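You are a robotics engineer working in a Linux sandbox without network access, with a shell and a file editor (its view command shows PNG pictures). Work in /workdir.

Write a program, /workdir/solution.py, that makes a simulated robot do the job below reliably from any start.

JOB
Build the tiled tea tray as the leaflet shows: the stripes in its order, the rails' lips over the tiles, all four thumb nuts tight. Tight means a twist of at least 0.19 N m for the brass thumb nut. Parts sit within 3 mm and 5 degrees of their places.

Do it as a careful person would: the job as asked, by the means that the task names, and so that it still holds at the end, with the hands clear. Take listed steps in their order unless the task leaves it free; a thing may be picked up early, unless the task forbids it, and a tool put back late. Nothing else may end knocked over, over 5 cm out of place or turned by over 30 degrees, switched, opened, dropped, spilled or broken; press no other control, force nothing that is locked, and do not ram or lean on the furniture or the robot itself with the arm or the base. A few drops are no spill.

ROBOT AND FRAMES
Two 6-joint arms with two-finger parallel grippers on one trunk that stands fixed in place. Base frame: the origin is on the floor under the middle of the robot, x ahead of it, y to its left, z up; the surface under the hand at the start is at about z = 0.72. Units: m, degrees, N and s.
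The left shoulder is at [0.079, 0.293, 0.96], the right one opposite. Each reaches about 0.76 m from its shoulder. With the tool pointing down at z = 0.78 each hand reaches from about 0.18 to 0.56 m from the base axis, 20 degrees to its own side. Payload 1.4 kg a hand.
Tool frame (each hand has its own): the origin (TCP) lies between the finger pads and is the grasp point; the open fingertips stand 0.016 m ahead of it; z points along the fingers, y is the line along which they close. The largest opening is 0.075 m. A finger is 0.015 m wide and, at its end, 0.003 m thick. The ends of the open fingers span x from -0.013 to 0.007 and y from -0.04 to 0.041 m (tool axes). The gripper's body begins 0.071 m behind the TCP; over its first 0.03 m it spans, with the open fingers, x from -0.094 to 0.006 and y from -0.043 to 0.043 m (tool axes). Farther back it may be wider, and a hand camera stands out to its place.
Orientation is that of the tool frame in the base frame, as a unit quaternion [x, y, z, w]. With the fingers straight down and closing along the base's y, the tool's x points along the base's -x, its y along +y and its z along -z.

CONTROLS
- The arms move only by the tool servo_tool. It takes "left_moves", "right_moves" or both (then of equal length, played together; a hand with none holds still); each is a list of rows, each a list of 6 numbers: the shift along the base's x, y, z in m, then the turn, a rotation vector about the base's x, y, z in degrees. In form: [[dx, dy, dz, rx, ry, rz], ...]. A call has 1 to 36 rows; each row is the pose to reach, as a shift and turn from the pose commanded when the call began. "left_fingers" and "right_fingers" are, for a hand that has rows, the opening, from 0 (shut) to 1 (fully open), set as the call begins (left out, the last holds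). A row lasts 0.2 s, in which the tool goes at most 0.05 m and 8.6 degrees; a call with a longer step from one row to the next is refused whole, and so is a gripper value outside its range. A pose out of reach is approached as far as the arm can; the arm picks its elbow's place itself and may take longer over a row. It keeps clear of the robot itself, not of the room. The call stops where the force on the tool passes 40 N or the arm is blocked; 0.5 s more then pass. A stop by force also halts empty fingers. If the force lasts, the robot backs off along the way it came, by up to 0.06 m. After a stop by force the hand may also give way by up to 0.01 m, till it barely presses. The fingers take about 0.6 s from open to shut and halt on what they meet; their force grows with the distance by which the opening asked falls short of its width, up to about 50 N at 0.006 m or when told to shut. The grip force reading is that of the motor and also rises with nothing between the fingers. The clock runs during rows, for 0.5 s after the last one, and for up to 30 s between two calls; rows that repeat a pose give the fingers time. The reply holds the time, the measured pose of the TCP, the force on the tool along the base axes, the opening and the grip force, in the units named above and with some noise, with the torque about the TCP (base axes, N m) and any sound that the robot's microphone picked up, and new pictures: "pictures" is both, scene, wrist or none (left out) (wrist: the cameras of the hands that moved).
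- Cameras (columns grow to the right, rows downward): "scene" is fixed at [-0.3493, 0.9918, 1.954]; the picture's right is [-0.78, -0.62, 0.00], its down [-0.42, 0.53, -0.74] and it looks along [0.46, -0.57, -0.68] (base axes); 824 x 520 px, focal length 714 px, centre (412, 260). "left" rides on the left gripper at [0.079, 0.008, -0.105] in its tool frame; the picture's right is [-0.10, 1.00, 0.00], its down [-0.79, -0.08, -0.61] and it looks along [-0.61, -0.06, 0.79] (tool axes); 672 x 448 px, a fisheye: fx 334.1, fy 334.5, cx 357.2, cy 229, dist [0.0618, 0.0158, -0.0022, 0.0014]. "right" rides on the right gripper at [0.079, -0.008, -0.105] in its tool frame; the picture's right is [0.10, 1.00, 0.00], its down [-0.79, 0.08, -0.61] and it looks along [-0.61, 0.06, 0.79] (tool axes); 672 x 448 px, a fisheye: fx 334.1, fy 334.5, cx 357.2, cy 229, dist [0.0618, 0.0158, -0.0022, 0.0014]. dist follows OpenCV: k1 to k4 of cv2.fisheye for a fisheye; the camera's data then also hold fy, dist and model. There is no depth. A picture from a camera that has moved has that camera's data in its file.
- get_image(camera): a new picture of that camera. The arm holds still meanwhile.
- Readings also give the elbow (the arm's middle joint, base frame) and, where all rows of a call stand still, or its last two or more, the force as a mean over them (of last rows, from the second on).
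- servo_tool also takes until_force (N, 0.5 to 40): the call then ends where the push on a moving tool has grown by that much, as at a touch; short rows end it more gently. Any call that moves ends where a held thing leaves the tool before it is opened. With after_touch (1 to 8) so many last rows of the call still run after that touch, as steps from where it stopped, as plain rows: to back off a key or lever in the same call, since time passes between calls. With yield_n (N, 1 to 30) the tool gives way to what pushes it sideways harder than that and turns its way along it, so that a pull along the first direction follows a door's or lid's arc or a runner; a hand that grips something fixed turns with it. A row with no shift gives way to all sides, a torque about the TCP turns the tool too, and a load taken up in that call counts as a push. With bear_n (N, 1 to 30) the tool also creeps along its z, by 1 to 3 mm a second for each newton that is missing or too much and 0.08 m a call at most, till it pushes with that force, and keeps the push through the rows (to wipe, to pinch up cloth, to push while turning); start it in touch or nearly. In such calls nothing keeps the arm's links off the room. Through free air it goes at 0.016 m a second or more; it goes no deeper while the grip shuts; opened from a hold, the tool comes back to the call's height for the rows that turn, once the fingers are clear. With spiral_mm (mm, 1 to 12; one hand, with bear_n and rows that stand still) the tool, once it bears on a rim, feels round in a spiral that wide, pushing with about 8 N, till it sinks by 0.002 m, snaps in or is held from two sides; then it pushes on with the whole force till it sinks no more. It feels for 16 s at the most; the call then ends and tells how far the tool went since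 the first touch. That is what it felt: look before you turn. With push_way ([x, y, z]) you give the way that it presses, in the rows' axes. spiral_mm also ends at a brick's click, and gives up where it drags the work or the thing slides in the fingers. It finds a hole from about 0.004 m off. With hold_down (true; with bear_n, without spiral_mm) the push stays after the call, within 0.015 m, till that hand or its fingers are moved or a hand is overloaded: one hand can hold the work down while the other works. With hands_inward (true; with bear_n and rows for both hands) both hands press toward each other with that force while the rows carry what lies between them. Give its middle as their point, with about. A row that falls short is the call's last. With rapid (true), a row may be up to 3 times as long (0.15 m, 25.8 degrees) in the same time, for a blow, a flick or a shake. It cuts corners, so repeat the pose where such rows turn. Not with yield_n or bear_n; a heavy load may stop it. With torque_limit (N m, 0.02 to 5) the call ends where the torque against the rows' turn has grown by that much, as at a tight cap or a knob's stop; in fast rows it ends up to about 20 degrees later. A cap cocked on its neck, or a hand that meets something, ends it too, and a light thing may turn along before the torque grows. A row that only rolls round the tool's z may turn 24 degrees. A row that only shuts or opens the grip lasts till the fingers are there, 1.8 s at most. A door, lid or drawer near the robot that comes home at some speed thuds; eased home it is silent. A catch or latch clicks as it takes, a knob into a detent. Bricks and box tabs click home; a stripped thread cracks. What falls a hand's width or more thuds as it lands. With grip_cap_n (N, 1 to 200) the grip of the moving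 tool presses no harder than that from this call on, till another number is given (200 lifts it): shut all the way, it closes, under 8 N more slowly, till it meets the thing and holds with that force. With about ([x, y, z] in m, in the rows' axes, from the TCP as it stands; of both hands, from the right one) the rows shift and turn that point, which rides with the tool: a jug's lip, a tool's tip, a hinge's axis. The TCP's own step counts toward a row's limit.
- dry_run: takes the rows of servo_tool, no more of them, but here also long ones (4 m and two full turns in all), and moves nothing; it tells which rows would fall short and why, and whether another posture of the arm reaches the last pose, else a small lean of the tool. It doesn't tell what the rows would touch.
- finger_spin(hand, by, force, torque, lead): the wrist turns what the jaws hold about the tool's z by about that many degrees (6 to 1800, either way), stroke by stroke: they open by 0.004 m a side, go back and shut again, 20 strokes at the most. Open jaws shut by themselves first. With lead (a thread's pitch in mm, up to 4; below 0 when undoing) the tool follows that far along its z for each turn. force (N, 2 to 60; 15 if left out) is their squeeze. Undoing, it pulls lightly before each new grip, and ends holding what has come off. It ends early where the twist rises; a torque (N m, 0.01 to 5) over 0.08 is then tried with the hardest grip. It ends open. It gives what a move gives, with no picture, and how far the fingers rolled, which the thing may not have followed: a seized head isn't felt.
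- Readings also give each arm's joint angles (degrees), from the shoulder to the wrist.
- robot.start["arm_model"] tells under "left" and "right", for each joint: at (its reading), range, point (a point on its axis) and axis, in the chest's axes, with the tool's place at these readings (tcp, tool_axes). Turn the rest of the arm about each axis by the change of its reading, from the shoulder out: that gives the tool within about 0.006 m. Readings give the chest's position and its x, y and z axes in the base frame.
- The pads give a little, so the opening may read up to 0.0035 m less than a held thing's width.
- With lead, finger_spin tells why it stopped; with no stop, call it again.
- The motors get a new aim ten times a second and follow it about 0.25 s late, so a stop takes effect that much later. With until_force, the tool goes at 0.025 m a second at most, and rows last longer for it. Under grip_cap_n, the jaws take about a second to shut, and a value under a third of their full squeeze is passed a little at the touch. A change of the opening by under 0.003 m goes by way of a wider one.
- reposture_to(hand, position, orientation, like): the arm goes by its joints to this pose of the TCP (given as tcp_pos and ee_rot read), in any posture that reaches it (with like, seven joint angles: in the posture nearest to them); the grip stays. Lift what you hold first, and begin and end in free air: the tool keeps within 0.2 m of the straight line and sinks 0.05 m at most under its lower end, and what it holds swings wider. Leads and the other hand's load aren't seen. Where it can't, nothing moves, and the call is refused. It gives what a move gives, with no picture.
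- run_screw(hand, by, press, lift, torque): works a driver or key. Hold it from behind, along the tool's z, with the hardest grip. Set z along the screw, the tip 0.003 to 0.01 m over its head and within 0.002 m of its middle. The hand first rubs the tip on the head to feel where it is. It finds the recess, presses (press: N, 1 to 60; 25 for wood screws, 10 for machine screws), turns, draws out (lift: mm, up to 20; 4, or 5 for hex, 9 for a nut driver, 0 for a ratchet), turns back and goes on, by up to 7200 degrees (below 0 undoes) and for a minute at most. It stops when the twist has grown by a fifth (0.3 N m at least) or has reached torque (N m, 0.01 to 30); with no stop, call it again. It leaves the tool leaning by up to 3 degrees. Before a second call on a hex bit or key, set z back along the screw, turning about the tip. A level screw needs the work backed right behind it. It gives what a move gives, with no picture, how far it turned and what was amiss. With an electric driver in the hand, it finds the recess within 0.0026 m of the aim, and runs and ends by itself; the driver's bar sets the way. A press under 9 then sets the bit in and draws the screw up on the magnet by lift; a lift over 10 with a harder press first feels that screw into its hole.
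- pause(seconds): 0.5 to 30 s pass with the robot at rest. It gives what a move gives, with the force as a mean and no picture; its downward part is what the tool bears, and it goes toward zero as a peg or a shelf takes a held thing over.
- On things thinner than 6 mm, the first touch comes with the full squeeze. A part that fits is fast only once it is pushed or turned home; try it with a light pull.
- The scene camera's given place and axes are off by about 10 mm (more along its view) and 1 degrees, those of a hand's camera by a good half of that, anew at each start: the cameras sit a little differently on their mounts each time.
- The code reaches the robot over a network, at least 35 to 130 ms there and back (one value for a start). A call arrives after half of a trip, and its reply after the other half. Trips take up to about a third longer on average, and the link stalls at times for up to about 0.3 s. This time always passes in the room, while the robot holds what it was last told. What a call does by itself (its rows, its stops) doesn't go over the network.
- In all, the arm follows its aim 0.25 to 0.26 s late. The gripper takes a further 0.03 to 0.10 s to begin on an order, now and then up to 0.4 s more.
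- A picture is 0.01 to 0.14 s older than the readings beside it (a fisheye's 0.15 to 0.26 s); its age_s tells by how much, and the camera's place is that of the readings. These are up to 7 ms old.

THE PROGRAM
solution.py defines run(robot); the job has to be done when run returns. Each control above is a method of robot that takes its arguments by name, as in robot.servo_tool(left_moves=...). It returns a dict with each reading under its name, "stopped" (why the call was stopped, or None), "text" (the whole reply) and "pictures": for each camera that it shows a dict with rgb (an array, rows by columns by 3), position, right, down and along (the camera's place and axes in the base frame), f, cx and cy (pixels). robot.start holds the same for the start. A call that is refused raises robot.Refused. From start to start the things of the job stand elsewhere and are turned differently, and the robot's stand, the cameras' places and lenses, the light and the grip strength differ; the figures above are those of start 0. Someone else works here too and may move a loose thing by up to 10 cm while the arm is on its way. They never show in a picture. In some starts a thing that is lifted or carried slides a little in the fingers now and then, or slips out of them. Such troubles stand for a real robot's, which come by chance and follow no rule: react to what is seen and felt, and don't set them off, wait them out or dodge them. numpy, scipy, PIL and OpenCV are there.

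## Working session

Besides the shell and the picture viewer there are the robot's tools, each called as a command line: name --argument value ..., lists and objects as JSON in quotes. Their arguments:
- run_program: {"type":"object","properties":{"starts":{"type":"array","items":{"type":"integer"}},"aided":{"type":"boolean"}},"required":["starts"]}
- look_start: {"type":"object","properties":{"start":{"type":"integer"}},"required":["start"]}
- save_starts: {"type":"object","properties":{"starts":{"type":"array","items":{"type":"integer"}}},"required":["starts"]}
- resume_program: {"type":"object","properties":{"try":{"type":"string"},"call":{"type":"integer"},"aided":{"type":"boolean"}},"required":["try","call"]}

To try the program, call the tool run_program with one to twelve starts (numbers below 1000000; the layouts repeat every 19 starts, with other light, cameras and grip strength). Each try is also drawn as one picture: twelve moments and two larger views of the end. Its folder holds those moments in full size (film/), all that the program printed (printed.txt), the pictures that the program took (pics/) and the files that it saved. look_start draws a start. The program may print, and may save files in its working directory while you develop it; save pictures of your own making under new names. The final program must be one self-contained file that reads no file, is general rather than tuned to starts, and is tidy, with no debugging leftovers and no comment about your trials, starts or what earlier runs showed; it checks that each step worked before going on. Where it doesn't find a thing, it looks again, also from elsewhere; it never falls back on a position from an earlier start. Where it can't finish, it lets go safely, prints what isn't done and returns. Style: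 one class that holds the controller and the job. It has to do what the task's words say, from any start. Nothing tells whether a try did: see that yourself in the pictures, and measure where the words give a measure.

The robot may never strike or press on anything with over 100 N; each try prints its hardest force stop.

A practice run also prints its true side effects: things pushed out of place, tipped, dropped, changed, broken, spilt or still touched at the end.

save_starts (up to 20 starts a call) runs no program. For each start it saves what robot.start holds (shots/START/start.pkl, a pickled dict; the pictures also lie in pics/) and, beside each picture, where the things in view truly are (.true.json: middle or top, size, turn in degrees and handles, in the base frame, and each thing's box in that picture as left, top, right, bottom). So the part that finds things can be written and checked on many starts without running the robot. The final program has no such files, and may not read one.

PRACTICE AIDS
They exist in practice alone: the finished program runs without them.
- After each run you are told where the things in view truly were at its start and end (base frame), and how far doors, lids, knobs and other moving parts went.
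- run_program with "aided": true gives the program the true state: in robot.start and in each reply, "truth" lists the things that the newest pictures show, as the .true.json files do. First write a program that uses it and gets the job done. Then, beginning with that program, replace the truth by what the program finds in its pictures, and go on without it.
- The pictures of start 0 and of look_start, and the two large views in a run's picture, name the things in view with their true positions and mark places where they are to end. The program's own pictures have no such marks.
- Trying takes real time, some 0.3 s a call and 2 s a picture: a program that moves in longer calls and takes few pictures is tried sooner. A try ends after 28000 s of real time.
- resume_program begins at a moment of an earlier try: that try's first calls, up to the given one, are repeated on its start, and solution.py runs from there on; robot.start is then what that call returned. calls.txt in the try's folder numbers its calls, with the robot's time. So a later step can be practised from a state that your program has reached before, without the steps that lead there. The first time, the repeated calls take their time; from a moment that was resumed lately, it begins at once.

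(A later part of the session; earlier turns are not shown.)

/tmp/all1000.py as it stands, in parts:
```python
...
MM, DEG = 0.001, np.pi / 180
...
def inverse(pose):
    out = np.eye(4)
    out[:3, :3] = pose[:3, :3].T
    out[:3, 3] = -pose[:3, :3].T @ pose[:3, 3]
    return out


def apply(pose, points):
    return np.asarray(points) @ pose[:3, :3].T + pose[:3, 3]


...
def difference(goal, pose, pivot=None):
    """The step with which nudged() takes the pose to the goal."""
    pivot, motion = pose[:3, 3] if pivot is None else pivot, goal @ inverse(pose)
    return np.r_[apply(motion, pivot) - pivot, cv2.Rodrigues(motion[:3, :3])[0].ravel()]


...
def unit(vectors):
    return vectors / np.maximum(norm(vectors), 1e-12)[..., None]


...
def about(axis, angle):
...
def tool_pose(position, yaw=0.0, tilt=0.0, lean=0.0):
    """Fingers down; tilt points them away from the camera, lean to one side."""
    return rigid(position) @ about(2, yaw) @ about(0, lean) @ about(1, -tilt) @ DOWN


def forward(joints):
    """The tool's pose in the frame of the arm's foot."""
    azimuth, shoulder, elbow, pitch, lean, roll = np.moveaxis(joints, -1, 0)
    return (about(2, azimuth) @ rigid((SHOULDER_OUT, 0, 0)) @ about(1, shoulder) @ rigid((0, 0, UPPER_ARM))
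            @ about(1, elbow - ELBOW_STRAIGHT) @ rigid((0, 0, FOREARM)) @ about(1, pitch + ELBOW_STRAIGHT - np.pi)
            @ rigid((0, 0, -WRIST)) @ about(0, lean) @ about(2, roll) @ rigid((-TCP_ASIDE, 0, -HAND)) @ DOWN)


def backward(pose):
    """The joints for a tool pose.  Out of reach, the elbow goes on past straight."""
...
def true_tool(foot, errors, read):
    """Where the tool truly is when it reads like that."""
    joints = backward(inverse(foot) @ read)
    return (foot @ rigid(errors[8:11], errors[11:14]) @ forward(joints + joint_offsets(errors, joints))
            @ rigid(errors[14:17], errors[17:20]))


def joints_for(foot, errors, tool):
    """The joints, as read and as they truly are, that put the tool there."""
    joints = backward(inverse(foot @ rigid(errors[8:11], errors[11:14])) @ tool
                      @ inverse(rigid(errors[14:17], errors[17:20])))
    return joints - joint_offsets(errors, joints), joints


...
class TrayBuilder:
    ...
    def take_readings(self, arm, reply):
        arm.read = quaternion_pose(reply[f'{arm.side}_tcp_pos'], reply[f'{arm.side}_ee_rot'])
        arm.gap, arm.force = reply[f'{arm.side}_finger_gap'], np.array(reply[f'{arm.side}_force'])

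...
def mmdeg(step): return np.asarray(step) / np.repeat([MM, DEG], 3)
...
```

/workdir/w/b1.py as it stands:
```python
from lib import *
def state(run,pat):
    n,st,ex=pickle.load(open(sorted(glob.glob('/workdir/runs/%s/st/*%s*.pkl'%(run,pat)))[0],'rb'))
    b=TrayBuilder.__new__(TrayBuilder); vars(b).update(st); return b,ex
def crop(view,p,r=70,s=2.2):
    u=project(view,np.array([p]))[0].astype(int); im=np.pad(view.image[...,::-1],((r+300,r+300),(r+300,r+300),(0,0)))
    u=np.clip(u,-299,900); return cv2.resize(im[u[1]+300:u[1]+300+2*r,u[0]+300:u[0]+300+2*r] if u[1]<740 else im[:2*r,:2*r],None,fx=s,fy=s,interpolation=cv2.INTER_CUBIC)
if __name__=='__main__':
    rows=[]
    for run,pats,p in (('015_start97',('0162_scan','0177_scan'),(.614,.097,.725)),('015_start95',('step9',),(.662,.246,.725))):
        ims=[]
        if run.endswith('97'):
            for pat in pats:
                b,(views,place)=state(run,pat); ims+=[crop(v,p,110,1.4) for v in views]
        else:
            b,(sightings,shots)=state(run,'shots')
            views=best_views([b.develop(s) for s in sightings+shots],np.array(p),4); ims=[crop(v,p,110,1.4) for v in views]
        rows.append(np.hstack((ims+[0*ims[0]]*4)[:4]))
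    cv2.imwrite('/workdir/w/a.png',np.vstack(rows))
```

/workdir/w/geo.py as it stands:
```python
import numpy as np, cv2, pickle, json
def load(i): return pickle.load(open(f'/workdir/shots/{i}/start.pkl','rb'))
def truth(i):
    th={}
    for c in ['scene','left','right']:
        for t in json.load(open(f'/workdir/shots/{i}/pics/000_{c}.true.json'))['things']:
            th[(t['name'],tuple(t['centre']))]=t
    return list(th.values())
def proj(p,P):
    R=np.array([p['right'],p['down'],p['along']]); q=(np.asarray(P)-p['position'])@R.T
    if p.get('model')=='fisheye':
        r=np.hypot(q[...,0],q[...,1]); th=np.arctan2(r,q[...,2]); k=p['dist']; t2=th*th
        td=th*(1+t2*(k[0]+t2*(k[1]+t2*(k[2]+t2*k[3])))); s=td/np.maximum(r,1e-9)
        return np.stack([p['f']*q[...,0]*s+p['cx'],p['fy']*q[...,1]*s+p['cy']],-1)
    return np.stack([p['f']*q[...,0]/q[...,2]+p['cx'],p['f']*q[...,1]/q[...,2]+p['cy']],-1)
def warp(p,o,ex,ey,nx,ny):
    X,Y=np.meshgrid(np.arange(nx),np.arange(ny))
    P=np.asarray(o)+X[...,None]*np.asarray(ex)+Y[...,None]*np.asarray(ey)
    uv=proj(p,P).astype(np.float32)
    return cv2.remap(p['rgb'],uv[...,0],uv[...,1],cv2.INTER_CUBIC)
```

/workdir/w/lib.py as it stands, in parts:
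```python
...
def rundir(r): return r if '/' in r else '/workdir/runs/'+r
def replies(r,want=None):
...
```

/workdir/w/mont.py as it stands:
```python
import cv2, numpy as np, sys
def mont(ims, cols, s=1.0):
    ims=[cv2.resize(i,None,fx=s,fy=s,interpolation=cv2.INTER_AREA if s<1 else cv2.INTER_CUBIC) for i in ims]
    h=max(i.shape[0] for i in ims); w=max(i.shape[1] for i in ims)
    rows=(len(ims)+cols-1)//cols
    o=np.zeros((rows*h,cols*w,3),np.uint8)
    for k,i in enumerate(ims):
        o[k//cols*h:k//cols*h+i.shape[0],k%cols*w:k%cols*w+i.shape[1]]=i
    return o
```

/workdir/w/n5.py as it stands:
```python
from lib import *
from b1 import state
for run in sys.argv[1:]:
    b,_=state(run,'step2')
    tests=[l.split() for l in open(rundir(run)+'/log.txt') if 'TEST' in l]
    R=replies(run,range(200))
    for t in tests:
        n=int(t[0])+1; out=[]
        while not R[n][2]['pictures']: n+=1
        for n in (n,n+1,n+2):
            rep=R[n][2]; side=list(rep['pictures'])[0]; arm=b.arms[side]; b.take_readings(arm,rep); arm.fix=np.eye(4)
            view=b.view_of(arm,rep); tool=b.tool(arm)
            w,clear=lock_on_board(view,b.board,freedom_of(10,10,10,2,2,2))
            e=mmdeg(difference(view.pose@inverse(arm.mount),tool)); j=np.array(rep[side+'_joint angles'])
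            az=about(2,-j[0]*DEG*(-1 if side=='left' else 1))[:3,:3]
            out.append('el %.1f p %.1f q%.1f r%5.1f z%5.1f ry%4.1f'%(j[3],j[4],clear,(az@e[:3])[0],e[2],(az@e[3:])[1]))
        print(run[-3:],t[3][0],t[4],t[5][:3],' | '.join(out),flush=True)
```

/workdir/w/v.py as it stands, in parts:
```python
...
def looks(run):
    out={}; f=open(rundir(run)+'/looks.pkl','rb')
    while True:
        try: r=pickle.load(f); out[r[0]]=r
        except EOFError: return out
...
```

```bash
cd /workdir/w && cat x11.py lib.py mock.py && OMP_NUM_THREADS=1 python n5.py 016_start105 016_start99 016_start100 2>&1 | cut -c1-150
```

```text
def MAIN(b):
    b.sight_board()
    b.workers = [arm for arm in b.arms.values() if b.distance(arm, b.board.pose) < 0.68]
    sightings = []
    for arm in reversed(b.workers): b.calibrate(arm, sightings)
    dbg_save(b, 'step2')
    for arm in b.workers:
        target = apply(b.board.pose, (-arm.way * 0.12, 0.08, 0))
        out = unit(np.r_[target[:2] - arm.foot[:2, 3], 0]); az = np.arctan2(out[1], out[0])
        def pose_for(elbow, z=0.84, yaw=-35, tilt=12):
            rs = np.arange(0.25, 0.7, 0.0005)
            P = np.array([tool_pose((*(arm.foot[:2, 3] + r * out[:2]), z), az + yaw * DEG * arm.way, tilt * DEG) for r in rs])
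            e = joints_for(arm.foot, arm.errors, P)[0][:, 2]
            return P[np.abs(e - elbow * DEG).argmin()]
        for elbow, pace in ((50, 1), (40, 1), (34, 1), (30, 1), (30, 0.25), (26, 0.25)):
            b.travel(arm, pose_for(95), gap=0, rest=1)
            dbg('TEST', arm.side, elbow, pace)
            b.move(arm, pose_for(elbow), pace=pace, rest=3, picture=True)
            b.move(arm, rest=1, picture=True)
            b.move(arm, rest=6, picture=True)
import sys,glob,pickle,json,time,os
sys.path.insert(0,'/workdir/w')
_src=''.join(open(_f).read() for _f in sorted(glob.glob('/workdir/src/[a-z]_*.py'))); open('/tmp/all%d.py'%os.getuid(),'w').write(_src)
exec(compile(_src,'/tmp/all%d.py'%os.getuid(),'exec'))
from mont import mont
from geo import load, truth
np.set_printoptions(suppress=True,precision=2,linewidth=190)
def show_rgb(view,gain=150):
    return (255*np.clip(balanced(view,view.image)[...,::-1]*np.array([.72,1,1.18])*gain/255,0,1)**.75).astype(np.uint8)
def draw(view,parts,scale=1,others=(),gain=150,mask=True):
    im=show_rgb(view,gain)
    if mask:
        cs,_=cv2.findContours(view.clear,cv2.RETR_LIST,cv2.CHAIN_APPROX_NONE); cv2.drawContours(im,cs,-1,(255,120,0),1)
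    im=cv2.resize(im,None,fx=scale,fy=scale,interpolation=cv2.INTER_CUBIC)
    for p in parts:
        e=measure(view,p,[q for q in (*parts,*others) if q is not p],3)
        if e is None: continue
        w,_=agreement(e,1.3)
        for u,k in zip(project(view,e.points),w):
            cv2.circle(im,tuple(np.round(((u+.5)*scale-.5)*16).astype(int).tolist()),int(14+5*scale),(0,255,0) if k>.35 else (0,0,255),-1,cv2.LINE_AA,4)
    return im
def plan_rgb(plan,gain=150):
    c=plan.colour; g=c[...,0]; b=(c[...,2]+g)  # log channels
    M=np.array([[0, 1, 0], [1, -1.7, 0.7], [0, -1, 1]])
    rgb=np.exp(c@np.linalg.inv(M).T)*plan.seen[...,None]
    return np.ascontiguousarray((255*np.clip(rgb[...,::-1]*np.array([.72,1,1.18])*gain/255,0,1)**.75).astype(np.uint8).transpose(1,0,2)[::-1])
def tpose(t):
    "true pose of a truth entry as a part"
    n=t['name']; c=t['centre']; a=t['yaw']*DEG; z=t['foot_top_z'][0]
    if 'board' in n: return make_part('board',pose=flat_pose(c[0],c[1],z,a))
    if 'tile' in n: return make_part('tile',n.split()[1],flat_pose(c[0],c[1],c[2]-.005,a+np.pi/2))
    if 'rail' in n: return make_part('rail',pose=flat_pose(c[0],c[1],z,a)@rigid((0,-.0025,0)))
    if 'bar' in n: return make_part('bar',pose=flat_pose(c[0],c[1],z,a+np.pi/2))
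def rundir(r): return r if '/' in r else '/workdir/runs/'+r
def replies(r,want=None):
    "call number -> (name, args, reply); pictures decoded only for the wanted calls"
    out={}; f=open(rundir(r)+'/replies.pkl','rb')
    while True:
        try: n,name,k,rep=pickle.load(f)
        except (EOFError,pickle.UnpicklingError): break
        if want is not None and n not in want: rep['pictures']={}
        for p in rep['pictures'].values(): p['rgb']=cv2.imdecode(p['rgb'],1)
        out[n]=(name,k,rep)
    return out
def state(path):
    n,st,extra=pickle.load(open(path,'rb'))
    b=TrayBuilder.__new__(TrayBuilder); vars(b).update(st); _S.calls=n
    return b,extra
def states(r,name): return sorted(glob.glob(rundir(r)+'/st/*_%s.pkl'%name))
S=_S
"kinematic stand-in: checks control flow and planning only.  python w/mock.py world.pkl [steps] [quiet]"
from lib import *
import lib
G=vars(lib)
class Mock:
    class Refused(Exception): pass
    def __init__(s,b): s.b=b; s.cmd={k:a.command for k,a in b.arms.items()}; s.gap={k:a.gap for k,a in b.arms.items()}; s.t=0; s.n=0; s.pics=0
    def reply(s,text='',pic=None,stopped=None):
        r=dict(stopped=stopped,text=text,t=s.t,pictures={})
        for k,P in s.cmd.items():
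            v=cv2.Rodrigues(P[:3,:3])[0].ravel(); a=norm(v)
            r[k+'_tcp_pos']=P[:3,3]; r[k+'_ee_rot']=np.r_[unit(v)*np.sin(a/2),np.cos(a/2)]; r[k+'_finger_gap']=s.gap[k]; r[k+'_force']=[0,0,0]; r[k+'_moment']=[0,0,.4*(.02<s.gap[k]<.026)]; r[k+'_finger_force']=0
            if pic: r['pictures'][k]=dict(rgb=np.full((448,672,3),128,np.uint8),f=334.,fy=334.,cx=336,cy=224,dist=[.06,.015,0,0])
        s.n+=1; s.pics+=bool(pic); S.calls=s.n; S.t=s.t
        return r
    def servo_tool(s,**k):
        stopped=None
        for side in SIDES:
            rows=k.get(side+'_moves')
            if rows is None: continue
            assert 0<len(rows)<=36
            P0=prev=s.cmd[side]; m=3 if k.get('rapid') else 1
            for row in rows:
                P=nudged(P0,np.array(row)*np.repeat([1,DEG],3)); d=difference(P,prev); prev=P
                if norm(d[:3])>.05*m or norm(d[3:])>8.6*DEG*m: raise s.Refused('step %s'%mmdeg(d))
                arm=s.b.arms[side]
                if joint_room(backward(inverse(arm.foot)@P))<-8.1*DEG: print('OOR row')
                tool=true_tool(arm.foot,arm.errors,P)
                if CHECK and not arm.held and not hand_clear((arm.fix@tool)[None],min(s.gap[side],k.get(side+'_fingers',1)*.075)+.003*(s.gap[side]>.01),[t for t in s.b.others() if t.kind!='nut' and t.kind!='tile' or 0])[0]: print('HIT?',s.n,where(tool))
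            s.cmd[side]=P; s.t+=.2*len(rows)+.6
            if side+'_fingers' in k:
                g=k[side+'_fingers']*.075; tool=true_tool(arm.foot,arm.errors,P); tip=apply(arm.fix@tool,(0,0,TIP-.002))
                if side+'_fingers' in k and len(rows)>2: tip0=apply(arm.fix@true_tool(arm.foot,arm.errors,P0),(0,0,TIP-.002))
                else: tip0=tip
                for p in s.b.parts:
                    q=apply(inverse(p.pose),tip0)
                    if abs(q[0])<p.size[0]/2 and abs(q[1])<.006 and 0<q[2]<p.size[2] and s.gap[side]>grip_width(p)-.002:
                        g=max(g,grip_width(p)-.0007)
                        if k.get('torque_limit') and p.kind=='nut':
                            z=(s.b.board.pose@p.place)[2,3]; p.pose=raised(p.pose,-min(.0006,p.pose[2,3]-z))
                            if p.pose[2,3]-z<1e-4: stopped='torque'
                s.gap[side]=g
            elif k.get('torque_limit'): stopped='torque'
        return s.reply(pic=k.get('pictures'),stopped=stopped)
CHECK=os.environ.get('CHECK')
def fit_loose(views,part,*a,**k): return .8
def polish(views,parts,free,*a,**k): return np.eye(sum(f[1].shape[1] for f in free))
G.update(clearness=lambda *a:.8,fit_loose=fit_loose,fit_seated=lambda *a:.8,register=lambda *a:.8,polish=polish,shift_to_edges=lambda *a,**k:None,measure=lambda *a:None,dbg_look=lambda *a:None,dbg_servo=lambda *a:None,mask_hand=lambda *a:None,mask_part=lambda *a:None)
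def _again(self,part): part.pose=resting_pose(part,*part.pose[:2,3],yaw_of(part.pose),self.others(part))
TrayBuilder.find_again=_again
def world(path):
    st=pickle.load(open(path,'rb')); st=st[1] if isinstance(st,tuple) else st
    b=TrayBuilder.__new__(TrayBuilder); vars(b).update(st); b.lost=None
    for i,p in enumerate(b.parts):
        b.parts[i]=make_part(p.kind,p.colour,p.pose); b.parts[i].place=getattr(p,'place',None)
    for a in b.arms.values(): a.sure_fix=a.fix=np.eye(4)
    b.board=make_part('board',pose=b.board.pose); b.robot=Mock(b); return b
if __name__=='__main__':
    S.log=True
    b=world(sys.argv[1]); t=time.time()
    try: b.carry_on(eval(sys.argv[2]) if len(sys.argv)>2 else range(1,22))
    finally: print('calls',b.robot.n,'pics',b.robot.pics,'sim',b.robot.t,'cpu',time.time()-t)
105 l 50 1 el 51.1 p 58.7 q0.7 r -0.0 z  0.5 ry 0.5 | el 51.1 p 58.7 q0.7 r -0.1 z  0.5 ry 0.5 | el 51.1 p 58.7 q0.7 r -0.1 z  0.5 ry 0.5
105 l 40 1 el 41.2 p 63.4 q0.7 r -5.0 z -4.1 ry 1.4 | el 41.0 p 63.4 q0.7 r -1.3 z  0.3 ry 0.4 | el 41.0 p 63.4 q0.7 r -1.3 z  0.4 ry 0.5
105 l 34 1 el 35.5 p 66.1 q0.7 r-14.5 z-15.2 ry 3.7 | el 35.3 p 66.1 q0.7 r -3.0 z -0.1 ry 0.3 | el 35.2 p 66.1 q0.7 r -2.9 z -0.1 ry 0.3
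105 l 30 1 el 32.6 p 67.4 q0.8 r-19.7 z-22.3 ry 5.1 | el 32.4 p 67.6 q0.7 r -6.9 z -4.0 ry 1.3 | el 32.5 p 67.7 q0.7 r -3.9 z -0.7 ry 0.4
105 l 30 0.2 el 32.7 p 67.3 q0.7 r -9.1 z -6.0 ry 1.8 | el 32.4 p 67.3 q0.8 r -4.2 z -0.5 ry 0.4 | el 32.4 p 67.3 q0.7 r -4.1 z -0.5 ry 0.4
105 l 26 0.2 el 29.6 p 68.7 q0.7 r-18.7 z-18.1 ry 4.3 | el 29.3 p 68.7 q0.7 r -6.2 z -0.9 ry 0.3 | el 29.3 p 68.7 q0.7 r -6.3 z -0.9 ry 0.3
105 r 50 1 el 50.2 p 60.9 q0.9 r -1.3 z  0.0 ry-0.1 | el 50.1 p 60.9 q0.9 r -1.2 z  0.0 ry-0.1 | el 50.1 p 60.9 q0.9 r -1.3 z  0.1 ry-0.1
105 r 40 1 el 42.0 p 64.7 q0.9 r -1.3 z  0.3 ry 0.1 | el 42.0 p 64.7 q0.9 r -1.3 z  0.3 ry 0.1 | el 42.0 p 64.7 q0.9 r -1.3 z  0.3 ry 0.1
105 r 34 1 el 33.3 p 69.2 q0.9 r -1.9 z -0.4 ry 0.1 | el 33.3 p 69.2 q0.9 r -1.8 z -0.3 ry 0.0 | el 33.3 p 69.2 q0.9 r -1.7 z -0.4 ry 0.0
105 r 30 1 el 29.6 p 70.6 q0.9 r -4.3 z -2.0 ry 0.5 | el 29.6 p 70.6 q0.9 r -2.2 z -0.4 ry 0.0 | el 29.6 p 70.6 q0.9 r -2.3 z -0.3 ry 0.0
105 r 30 0.2 el 31.3 p 70.0 q0.9 r -1.8 z -0.2 ry 0.0 | el 31.3 p 70.0 q0.9 r -1.8 z -0.4 ry 0.1 | el 31.2 p 70.0 q0.9 r -1.8 z -0.3 ry 0.0
105 r 26 0.2 el 29.0 p 71.1 q0.9 r -2.0 z -0.5 ry-0.0 | el 28.9 p 71.1 q0.9 r -2.1 z -0.5 ry-0.0 | el 28.9 p 71.1 q0.9 r -2.0 z -0.5 ry-0.0
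t99 l 50 1 el 50.2 p 61.6 q0.7 r  0.2 z -0.3 ry 0.3 | el 50.2 p 61.6 q0.7 r  0.2 z -0.6 ry 0.3 | el 50.1 p 61.6 q0.7 r  0.3 z -0.9 ry 0.4
t99 l 40 1 el 41.7 p 65.6 q0.7 r  0.1 z -0.7 ry 0.5 | el 41.6 p 65.6 q0.7 r  0.1 z -0.7 ry 0.5 | el 41.6 p 65.6 q0.7 r  0.1 z -0.7 ry 0.5
t99 l 34 1 el 35.9 p 68.3 q0.7 r  0.4 z -0.5 ry 0.5 | el 35.9 p 68.3 q0.7 r  0.3 z -0.8 ry 0.5 | el 35.9 p 68.3 q0.7 r  0.4 z -0.5 ry 0.5
t99 l 30 1 el 32.1 p 70.6 q0.7 r  0.3 z -0.4 ry 0.4 | el 32.0 p 70.6 q0.6 r  0.2 z -0.4 ry 0.4 | el 32.0 p 70.6 q0.7 r  0.2 z -0.2 ry 0.4
t99 l 30 0.2 el 31.0 p 70.8 q0.7 r -2.0 z -2.1 ry 0.3 | el 31.0 p 70.8 q0.7 r -2.1 z -2.4 ry 0.3 | el 31.0 p 70.8 q0.7 r -1.9 z -2.2 ry 0.3
t99 l 26 0.2 el 27.4 p 72.5 q0.7 r -2.7 z -2.2 ry 0.2 | el 27.4 p 72.5 q0.7 r  0.0 z -0.4 ry 0.4 | el 27.4 p 72.5 q0.7 r -2.7 z -2.3 ry 0.2
t99 r 50 1 el 50.3 p 59.0 q0.8 r -2.2 z  1.4 ry 0.1 | el 50.3 p 59.0 q0.8 r -2.1 z  1.6 ry 0.1 | el 50.3 p 59.0 q0.8 r -2.1 z  1.4 ry 0.1
t99 r 40 1 el 40.8 p 63.8 q0.8 r-10.4 z -6.5 ry 1.9 | el 40.4 p 63.8 q0.8 r -3.7 z -0.2 ry 0.2 | el 40.3 p 63.8 q0.8 r -3.6 z  0.0 ry 0.2
t99 r 34 1 el 34.1 p 66.6 q0.8 r-21.1 z-19.0 ry 4.4 | el 33.8 p 66.8 q0.8 r -8.5 z -2.5 ry 0.9 | el 33.8 p 66.8 q0.8 r -6.2 z  0.1 ry 0.2
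t99 r 30 1 el 31.1 p 67.4 q0.8 r-25.5 z-23.0 ry 5.3 | el 31.1 p 68.1 q0.8 r-19.6 z-14.3 ry 3.6 | el 30.8 p 68.1 q0.8 r -8.5 z -0.0 ry 0.1
t99 r 30 0.2 el 29.8 p 68.6 q0.8 r-24.7 z-22.3 ry 5.1 | el 29.4 p 68.9 q0.8 r-12.5 z -4.9 ry 1.3 | el 29.3 p 68.9 q0.8 r -9.5 z -0.6 ry 0.2
t99 r 26 0.2 el 27.3 p 69.1 q0.8 r-29.5 z-25.1 ry 6.0 | el 27.2 p 69.8 q0.8 r-22.8 z-14.6 ry 3.8 | el 27.0 p 69.8 q0.8 r-12.5 z -1.4 ry 0.2
100 l 50 1 el 50.2 p 64.5 q0.7 r -0.7 z  0.2 ry 0.3 | el 50.2 p 64.5 q0.7 r -0.6 z  0.2 ry 0.3 | el 50.2 p 64.5 q0.7 r -0.7 z  0.2 ry 0.3
100 l 40 1 el 40.4 p 69.2 q0.7 r -0.1 z -0.1 ry 0.6 | el 40.4 p 69.2 q0.7 r -0.3 z  0.1 ry 0.5 | el 40.5 p 69.2 q0.7 r -0.2 z -0.2 ry 0.6
100 l 34 1 el 34.0 p 72.6 q0.7 r -0.8 z -0.7 ry 0.3 | el 34.0 p 72.6 q0.7 r -0.8 z -1.2 ry 0.5 | el 34.0 p 72.6 q0.7 r -1.0 z -1.1 ry 0.5
100 l 30 1 el 30.9 p 74.2 q0.7 r  2.9 z  2.0 ry-0.1 | el 31.1 p 74.2 q0.7 r -1.1 z -1.6 ry 0.6 | el 31.1 p 74.2 q0.7 r -1.1 z -1.6 ry 0.6
100 l 30 0.2 el 31.6 p 73.5 q0.7 r -0.6 z  0.0 ry 0.5 | el 31.6 p 73.6 q0.7 r -0.9 z -0.8 ry 0.5 | el 31.6 p 73.6 q0.7 r -1.0 z -0.7 ry 0.5
100 l 26 0.2 el 27.1 p 75.9 q0.7 r  0.4 z -0.9 ry 0.4 | el 27.1 p 75.9 q0.7 r -1.6 z -1.0 ry 0.4 | el 27.1 p 75.9 q0.7 r -1.3 z -1.3 ry 0.6
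100 r 50 1 el 49.7 p 62.3 q0.8 r  0.9 z -1.0 ry 0.3 | el 49.7 p 62.3 q0.8 r  0.9 z -1.0 ry 0.3 | el 49.7 p 62.3 q0.8 r  0.8 z -1.1 ry 0.2
100 r 40 1 el 39.6 p 67.2 q0.8 r  0.3 z -1.2 ry 0.2 | el 39.6 p 67.2 q0.8 r  0.5 z -1.3 ry 0.2 | el 39.6 p 67.2 q0.8 r  0.2 z -1.2 ry 0.2
100 r 34 1 el 35.2 p 69.1 q0.8 r -0.1 z -1.1 ry 0.1 | el 35.2 p 69.1 q0.8 r -0.1 z -1.1 ry 0.1 | el 35.2 p 69.1 q0.8 r -0.1 z -1.1 ry 0.1
100 r 30 1 el 30.8 p 71.3 q0.8 r -0.2 z -1.3 ry 0.0 | el 30.8 p 71.3 q0.8 r -0.3 z -1.3 ry 0.0 | el 30.8 p 71.3 q0.8 r  0.1 z -1.5 ry 0.1
100 r 30 0.2 el 29.1 p 72.5 q0.8 r -0.1 z -1.4 ry 0.2 | el 29.1 p 72.5 q0.8 r -0.2 z -1.3 ry 0.1 | el 29.1 p 72.5 q0.8 r -0.3 z -1.3 ry 0.1
100 r 26 0.2 el 28.0 p 72.9 q0.8 r -0.2 z -1.8 ry 0.2 | el 28.0 p 72.9 q0.8 r -0.1 z -1.7 ry 0.2 | el 28.0 p 72.9 q0.8 r -0.2 z -1.7 ry 0.2
```

```bash
cd /workdir/w && cat > n6.py <<'E'
from lib import *
from b1 import state
for run in sys.argv[1:]:
    b,_=state(run,'step2')
    for a in b.arms.values():
        e=a.errors; print(run,a.side,'joint',np.round(e[:8]/DEG,1),'foot',np.round(mmdeg(e[8:14]),1),'tool',np.round(mmdeg(e[14:20]),1),np.round(e[20:]/DEG,1))
        out=[]
        for el in (90,70,50,41,34,30,27):
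            rs=np.arange(.25,.7,.0005); az=-a.way*.4; o=about(2,az)[:3,0]
            P=np.array([tool_pose((*(a.foot[:2,3]+r*o[:2]),.84),az-35*DEG*a.way,12*DEG) for r in rs])
            rd,tr=joints_for(a.foot,a.errors,P); k=np.abs(rd[:,2]-el*DEG).argmin()
            ph=backward(inverse(a.foot)@P[k]); R=a.foot@forward(rd[k]); d=mmdeg(difference(P[k],R))
            out.append('%d: fit %.0f phys %.0f dr %.0f dz %.0f'%(el,tr[k,2]/DEG,ph[2]/DEG,d[:3]@o,d[2]))
        print('   ',' | '.join(out))
E
OMP_NUM_THREADS=1 python n6.py 016_start105 016_start99 016_start100; grep -h calls ../runs/015_*/printed.txt
```

```text
016_start105 left joint [ 0.2  0.  -0.2  3.5  0.1  0.7  0.5 -0. ] foot [ 2.6  1.1 -1.7  1.  -0.3  0. ] tool [-0.  -0.2  0.4 -0.1 -0.1 -0. ] [0.1 0.3]
    90: fit 90 phys 90 dr -12 dz -3 | 70: fit 70 phys 70 dr -13 dz -3 | 50: fit 50 phys 49 dr -13 dz -3 | 41: fit 41 phys 40 dr -13 dz -3 | 34: fit 34 phys 33 dr -13 dz -3 | 30: fit 30 phys 29 dr -13 dz -3 | 27: fit 26 phys 25 dr -13 dz -3
016_start105 right joint [ 0.4  0.3 -0.8  1.8 -0.1  1.   0.6 -0.1] foot [-2.6 -1.1 -2.9 -0.3 -0.3  0. ] tool [-0.2 -0.3 -0.3  0.1  0.   0. ] [-0.1  0.1]
    90: fit 89 phys 90 dr -6 dz -1 | 70: fit 69 phys 71 dr -7 dz -0 | 50: fit 49 phys 51 dr -7 dz -0 | 41: fit 40 phys 43 dr -7 dz -0 | 34: fit 33 phys 37 dr -8 dz -0 | 30: fit 29 phys 34 dr -8 dz -0 | 27: fit 26 phys 32 dr -8 dz -0
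016_start99 left joint [-0.9 -1.   0.2  1.  -0.  -3.2  0.3  0. ] foot [-2.3  0.5 -4.8  0.5 -0.3 -0. ] tool [ 0.1 -0.  -1.5  0.  -0.2  0. ] [0.3 0.1]
    90: fit 90 phys 92 dr -5 dz 2 | 70: fit 70 phys 72 dr -5 dz 3 | 50: fit 50 phys 53 dr -5 dz 3 | 41: fit 41 phys 45 dr -5 dz 3 | 34: fit 34 phys 39 dr -5 dz 3 | 30: fit 30 phys 36 dr -5 dz 3 | 27: fit 27 phys 33 dr -5 dz 3
016_start99 right joint [-0.5  0.9  0.   3.5 -0.2  3.2  0.4 -0.1] foot [ 2.3 -0.4  0.2 -0.4 -0.6 -0. ] tool [ 0.1  0.6  0.7  0.5  0.  -0.1] [-0.2  0. ]
    90: fit 90 phys 90 dr -13 dz -4 | 70: fit 70 phys 70 dr -13 dz -5 | 50: fit 50 phys 50 dr -13 dz -5 | 41: fit 41 phys 41 dr -13 dz -5 | 34: fit 34 phys 34 dr -13 dz -5 | 30: fit 30 phys 30 dr -13 dz -5 | 27: fit 27 phys 26 dr -13 dz -5
016_start100 left joint [-0.4  0.2 -0.1 -1.9  0.1 -1.   0.3 -0.1] foot [-3.5 -0.6  0.7  0.4 -0.6 -0. ] tool [ 0.5 -0.4  0.2 -0.2 -0.2  0. ] [-0.3  0.1]
    90: fit 90 phys 92 dr 6 dz 3 | 70: fit 70 phys 72 dr 6 dz 3 | 50: fit 50 phys 53 dr 6 dz 4 | 41: fit 41 phys 45 dr 6 dz 4 | 34: fit 34 phys 39 dr 6 dz 4 | 30: fit 30 phys 36 dr 6 dz 4 | 27: fit 27 phys 34 dr 6 dz 4
016_start100 right joint [ 0.2 -1.7  0.9  0.1 -1.7  0.8  0.3  0. ] foot [ 3.6  0.6 -0.6 -1.   0.1 -0. ] tool [ 0.4  0.3  1.2  0.2 -0.1 -0. ] [0.4 0.1]
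    90: fit 91 phys 90 dr 0 dz 2 | 70: fit 71 phys 70 dr 1 dz 2 | 50: fit 51 phys 49 dr 1 dz 2 | 41: fit 42 phys 40 dr 1 dz 2 | 34: fit 35 phys 32 dr 2 dz 2 | 30: fit 31 phys 28 dr 2 dz 2 | 27: fit 28 phys 24 dr 2 dz 2
calls 593 t 1633.2 wall 3085 cpu 198
calls 593 t 1562.2 wall 2937 cpu 184
calls 328 t 773.8 wall 1510 cpu 128
calls 503 t 1600.9 wall 2631 cpu 338
calls 528 t 1396.2 wall 2567 cpu 314
calls 682 t 1900.5 wall 3398 cpu 349
calls 227 t 604.4 wall 1118 cpu 103
calls 240 t 713.7 wall 1343 cpu 148
calls 364 t 1193.3 wall 2049 cpu 296
calls 323 t 1163.4 wall 1951 cpu 262
calls 604 t 1633.4 wall 2863 cpu 232
calls 300 t 693.7 wall 1359 cpu 107
```

```bash
cd /workdir/w && cat > n7.py <<'E'
from lib import *
from b1 import state
from v import looks
rows=[]
for run in sorted(os.path.basename(r) for r in glob.glob('/workdir/runs/01[245]_start*')):
    try: b,_=state(run,'step')
    except Exception as e: continue
    sts=sorted(glob.glob(rundir(run)+'/st/*end*.pkl'))
    if not sts: continue
    b,_=state(run,'end'); L=looks(run); R=replies(run,())
    sh={int(l.split()[0]):l for l in open(rundir(run)+'/log.txt') if ' look ' in l}
    for n,l in L.items():
        if n not in sh or n not in R: continue
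        arm=b.arms[l[1]]; rep=R[n][2]; b.take_readings(arm,rep); raw=true_tool(arm.foot,arm.errors,arm.read)
        s=sh[n].split('share')[1].split()[0]; s=0 if s=='None' else float(s)
        d=mmdeg(difference(l[4],raw)); o=unit(np.r_[raw[:2,3]-arm.foot[:2,3],0]); j=rep[arm.side+'_joint angles']
        on=(np.abs(apply(inverse(l[6][0][2]),raw[:3,3])[:2])<(.18,.11)).all()
        rows.append((int(run.split('start')[1]),arm.way,n,arm.errors[3]/DEG,j[3],d[:3]@o,d[2],s,on))
A=np.array(rows); np.save('n7.npy',A)
print(np.round(np.sort(np.unique(np.round(A[:,3],1))),1))
for lo,hi in ((-9,-2),(-2,0),(0,2),(2,3),(3,4),(4,9)):
    out=[]
    for a,c in ((70,150),(55,70),(48,55),(42,48),(36,42),(30,36),(0,30)):
        k=(A[:,3]>=lo)&(A[:,3]<hi)&(A[:,4]>=a)&(A[:,4]<c)
        out.append('%d+: n%d r%.1f sh%.2f'%(a,k.sum(),np.median(A[k,5]),A[k,7].mean()) if k.any() else '%d+: -'%a)
    print((lo,hi),' | '.join(out))
E
OMP_NUM_THREADS=1 python n7.py
```

```text
[-3.6 -3.5 -3.2 -2.6 -2.5 -2.4 -2.3 -2.2 -2.1 -1.8 -1.7 -1.5 -1.3 -1.1 -1.  -0.9 -0.8 -0.5 -0.4 -0.2 -0.1  0.1  0.2  0.6  0.7  0.8  1.1  1.2  1.4  1.5  1.9  2.   2.1  2.3  2.5  2.6  3.2
  3.4  3.7  4.5  4.6  4.8  5.   7.4]
(-9, -2) 70+: n587 r0.1 sh0.72 | 55+: n70 r-0.0 sh0.72 | 48+: n33 r-0.2 sh0.69 | 42+: n29 r-0.8 sh0.71 | 36+: n62 r-0.5 sh0.72 | 30+: n21 r-0.6 sh0.76 | 0+: n2 r-1.6 sh0.64
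(-2, 0) 70+: n631 r0.3 sh0.70 | 55+: n308 r0.2 sh0.66 | 48+: n261 r0.2 sh0.63 | 42+: n378 r0.1 sh0.63 | 36+: n323 r0.0 sh0.65 | 30+: n211 r-0.3 sh0.62 | 0+: n47 r-0.8 sh0.58
(0, 2) 70+: n436 r0.4 sh0.68 | 55+: n115 r0.5 sh0.68 | 48+: n51 r-0.0 sh0.73 | 42+: n52 r0.3 sh0.71 | 36+: n114 r0.0 sh0.56 | 30+: n47 r-0.0 sh0.60 | 0+: n3 r-1.0 sh0.85
(2, 3) 70+: n79 r-0.4 sh0.70 | 55+: n21 r0.2 sh0.73 | 48+: n17 r0.3 sh0.73 | 42+: n21 r-0.7 sh0.66 | 36+: n25 r-0.9 sh0.73 | 30+: n5 r-0.8 sh0.71 | 0+: n2 r-0.6 sh0.70
(3, 4) 70+: n88 r-1.0 sh0.57 | 55+: n14 r0.4 sh0.71 | 48+: n20 r-0.5 sh0.73 | 42+: n16 r-0.8 sh0.67 | 36+: n8 r-1.3 sh0.53 | 30+: n3 r-0.0 sh0.24 | 0+: -
(4, 9) 70+: n223 r-0.6 sh0.68 | 55+: n189 r0.6 sh0.69 | 48+: n116 r-0.3 sh0.65 | 42+: n63 r-0.2 sh0.62 | 36+: n35 r-1.1 sh0.66 | 30+: n25 r-1.3 sh0.43 | 0+: n1 r-0.4 sh0.73
```

```bash
cd /workdir/w && cat > g1.py <<'E'
import glob,numpy as np,re
for f in sorted(glob.glob('/workdir/runs/015_start*/log.txt')):
    F=[];N=[];low=[]
    for l in open(f):
        t=l.split()
        if len(t)>3 and t[2] in('firm','look'):
            s=l.split('share')[1].split()[0]
            if s=='None': low.append(t[0]+t[2][0]+'None'); continue
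            s=float(s); (F if t[2]=='firm' else N).append(s)
            if s<.42: low.append('%s%s%.2f'%(t[0],t[2][0],s))
    print(f[-20:-8],'firm',np.round(np.percentile(F,[0,5,25,50]),2),'look',np.round(np.percentile(N,[0,5,25,50]),2),' '.join(low[:22]))
E
python g1.py; grep -h "board slid\|wide register" ../runs/015_start*/log.txt | cut -c1-90 | head -50
```

```text
015_start100 firm [0.46 0.51 0.65 0.67] look [0.48 0.61 0.64 0.67] 192lNone 193lNone
015_start101 firm [0.55 0.57 0.66 0.7 ] look [0.52 0.57 0.64 0.7 ] 
015_start102 firm [0.26 0.48 0.65 0.68] look [0.55 0.64 0.68 0.72] 312f0.26 314f0.26
015_start103 firm [0.13 0.62 0.65 0.68] look [0.02 0.65 0.69 0.72] 226f0.13 333l0.02 337lNone 342lNone 344lNone 345lNone 347lNone 348lNone 353lNone 354lNone 355lNone 356lNone 357lNone 358lNone 359lNone 360lNone 361lNone 362lNone 372lNone 374lNone 375lNone 377lNone
015_start104 firm [0.09 0.12 0.3  0.46] look [0.03 0.48 0.66 0.71] 349l0.24 350f0.11 351f0.15 352f0.13 353f0.12 354f0.12 355f0.09 356f0.13 357f0.34 358f0.15 359f0.14 360f0.11 361f0.12 362f0.12 363f0.11 364f0.12 365f0.12 366f0.16 367f0.15 368f0.15 369f0.15 370f0.17
015_start105 firm [0.58 0.64 0.66 0.71] look [0.02 0.55 0.66 0.72] 215l0.02 218lNone 219lNone 247lNone 248lNone 362lNone 363lNone 373lNone 374lNone 375lNone 376lNone 377lNone 378lNone 379lNone 380lNone 381lNone 382lNone 404l0.20 413lNone 414lNone 424lNone 425lNone
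015_start106 firm [0.64 0.65 0.67 0.68] look [0.58 0.64 0.67 0.68] 
/015_start95 firm [0.65 0.65 0.66 0.67] look [0.27 0.66 0.69 0.72] 164l0.27 167lNone
/015_start96 firm [0.62 0.62 0.65 0.67] look [0.37 0.63 0.7  0.76] 215l0.37 285lNone 305lNone 325lNone 345lNone
/015_start97 firm [0.62 0.64 0.66 0.68] look [0.61 0.66 0.72 0.81] 
/015_start98 firm [0.51 0.55 0.63 0.65] look [0.04 0.56 0.64 0.68] 517lNone 518lNone 519l0.40 525lNone 526lNone 527l0.41 543l0.04 546lNone 547lNone 564l0.04 567lNone 568lNone 577lNone 578lNone 579lNone 580lNone 581lNone 582lNone 583lNone 584lNone 585lNone 586lNone
/015_start99 firm [0.23 0.58 0.64 0.69] look [0.54 0.63 0.67 0.73] 282f0.23
 207  472.0 board slid [3.2 -4.8 0.0 0.0 -0.0 0.4]
 218  491.5 board slid [-2.0 3.5 0.0 0.0 -0.0 -0.4]
 183  438.0 wide register 0.22 0.22
 349  917.3 wide register 0.24 0.50
 351  861.9 board slid [4.8 0.0 0.0 0.0 -0.0 0.3]
 354  868.8 board slid [4.1 1.8 -0.0 0.0 0.0 -0.4]
 357  875.8 board slid [-7.5 -2.7 -0.0 -0.0 -0.0 -0.1]
 404 1067.7 wide register 0.20 0.62
 404 1067.7 board slid [10.5 -6.7 0.0 -0.0 -0.0 0.4]
 405 1072.5 board slid [-3.5 7.3 -0.0 0.0 0.0 -0.8]
 408 1080.3 board slid [-6.6 -1.2 -0.0 -0.0 -0.0 0.2]
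 449 1221.3 wide register 0.20 0.60
 449 1221.3 board slid [8.8 -9.3 0.0 -0.0 -0.0 0.9]
 453 1234.2 wide register 0.43 0.59
 453 1234.2 board slid [-8.3 8.3 -0.0 -0.0 -0.0 -0.7]
 470 1282.0 board slid [-1.4 4.7 0.0 0.0 -0.0 0.4]
 607 1648.4 wide register 0.24 0.29
 618 1687.9 wide register 0.37 0.51
 618 1687.9 board slid [4.8 -1.3 0.0 -0.0 -0.0 -0.0]
 620 1696.2 wide register 0.26 0.33
 631 1739.7 wide register 0.22 0.26
 641 1763.2 board slid [-4.2 0.3 -0.0 -0.0 -0.0 -0.2]
 655 1813.5 board slid [4.2 -0.2 -0.0 -0.0 -0.0 0.5]
 657 1819.9 wide register 0.12 0.14
 674 1886.6 wide register 0.24 0.33
```

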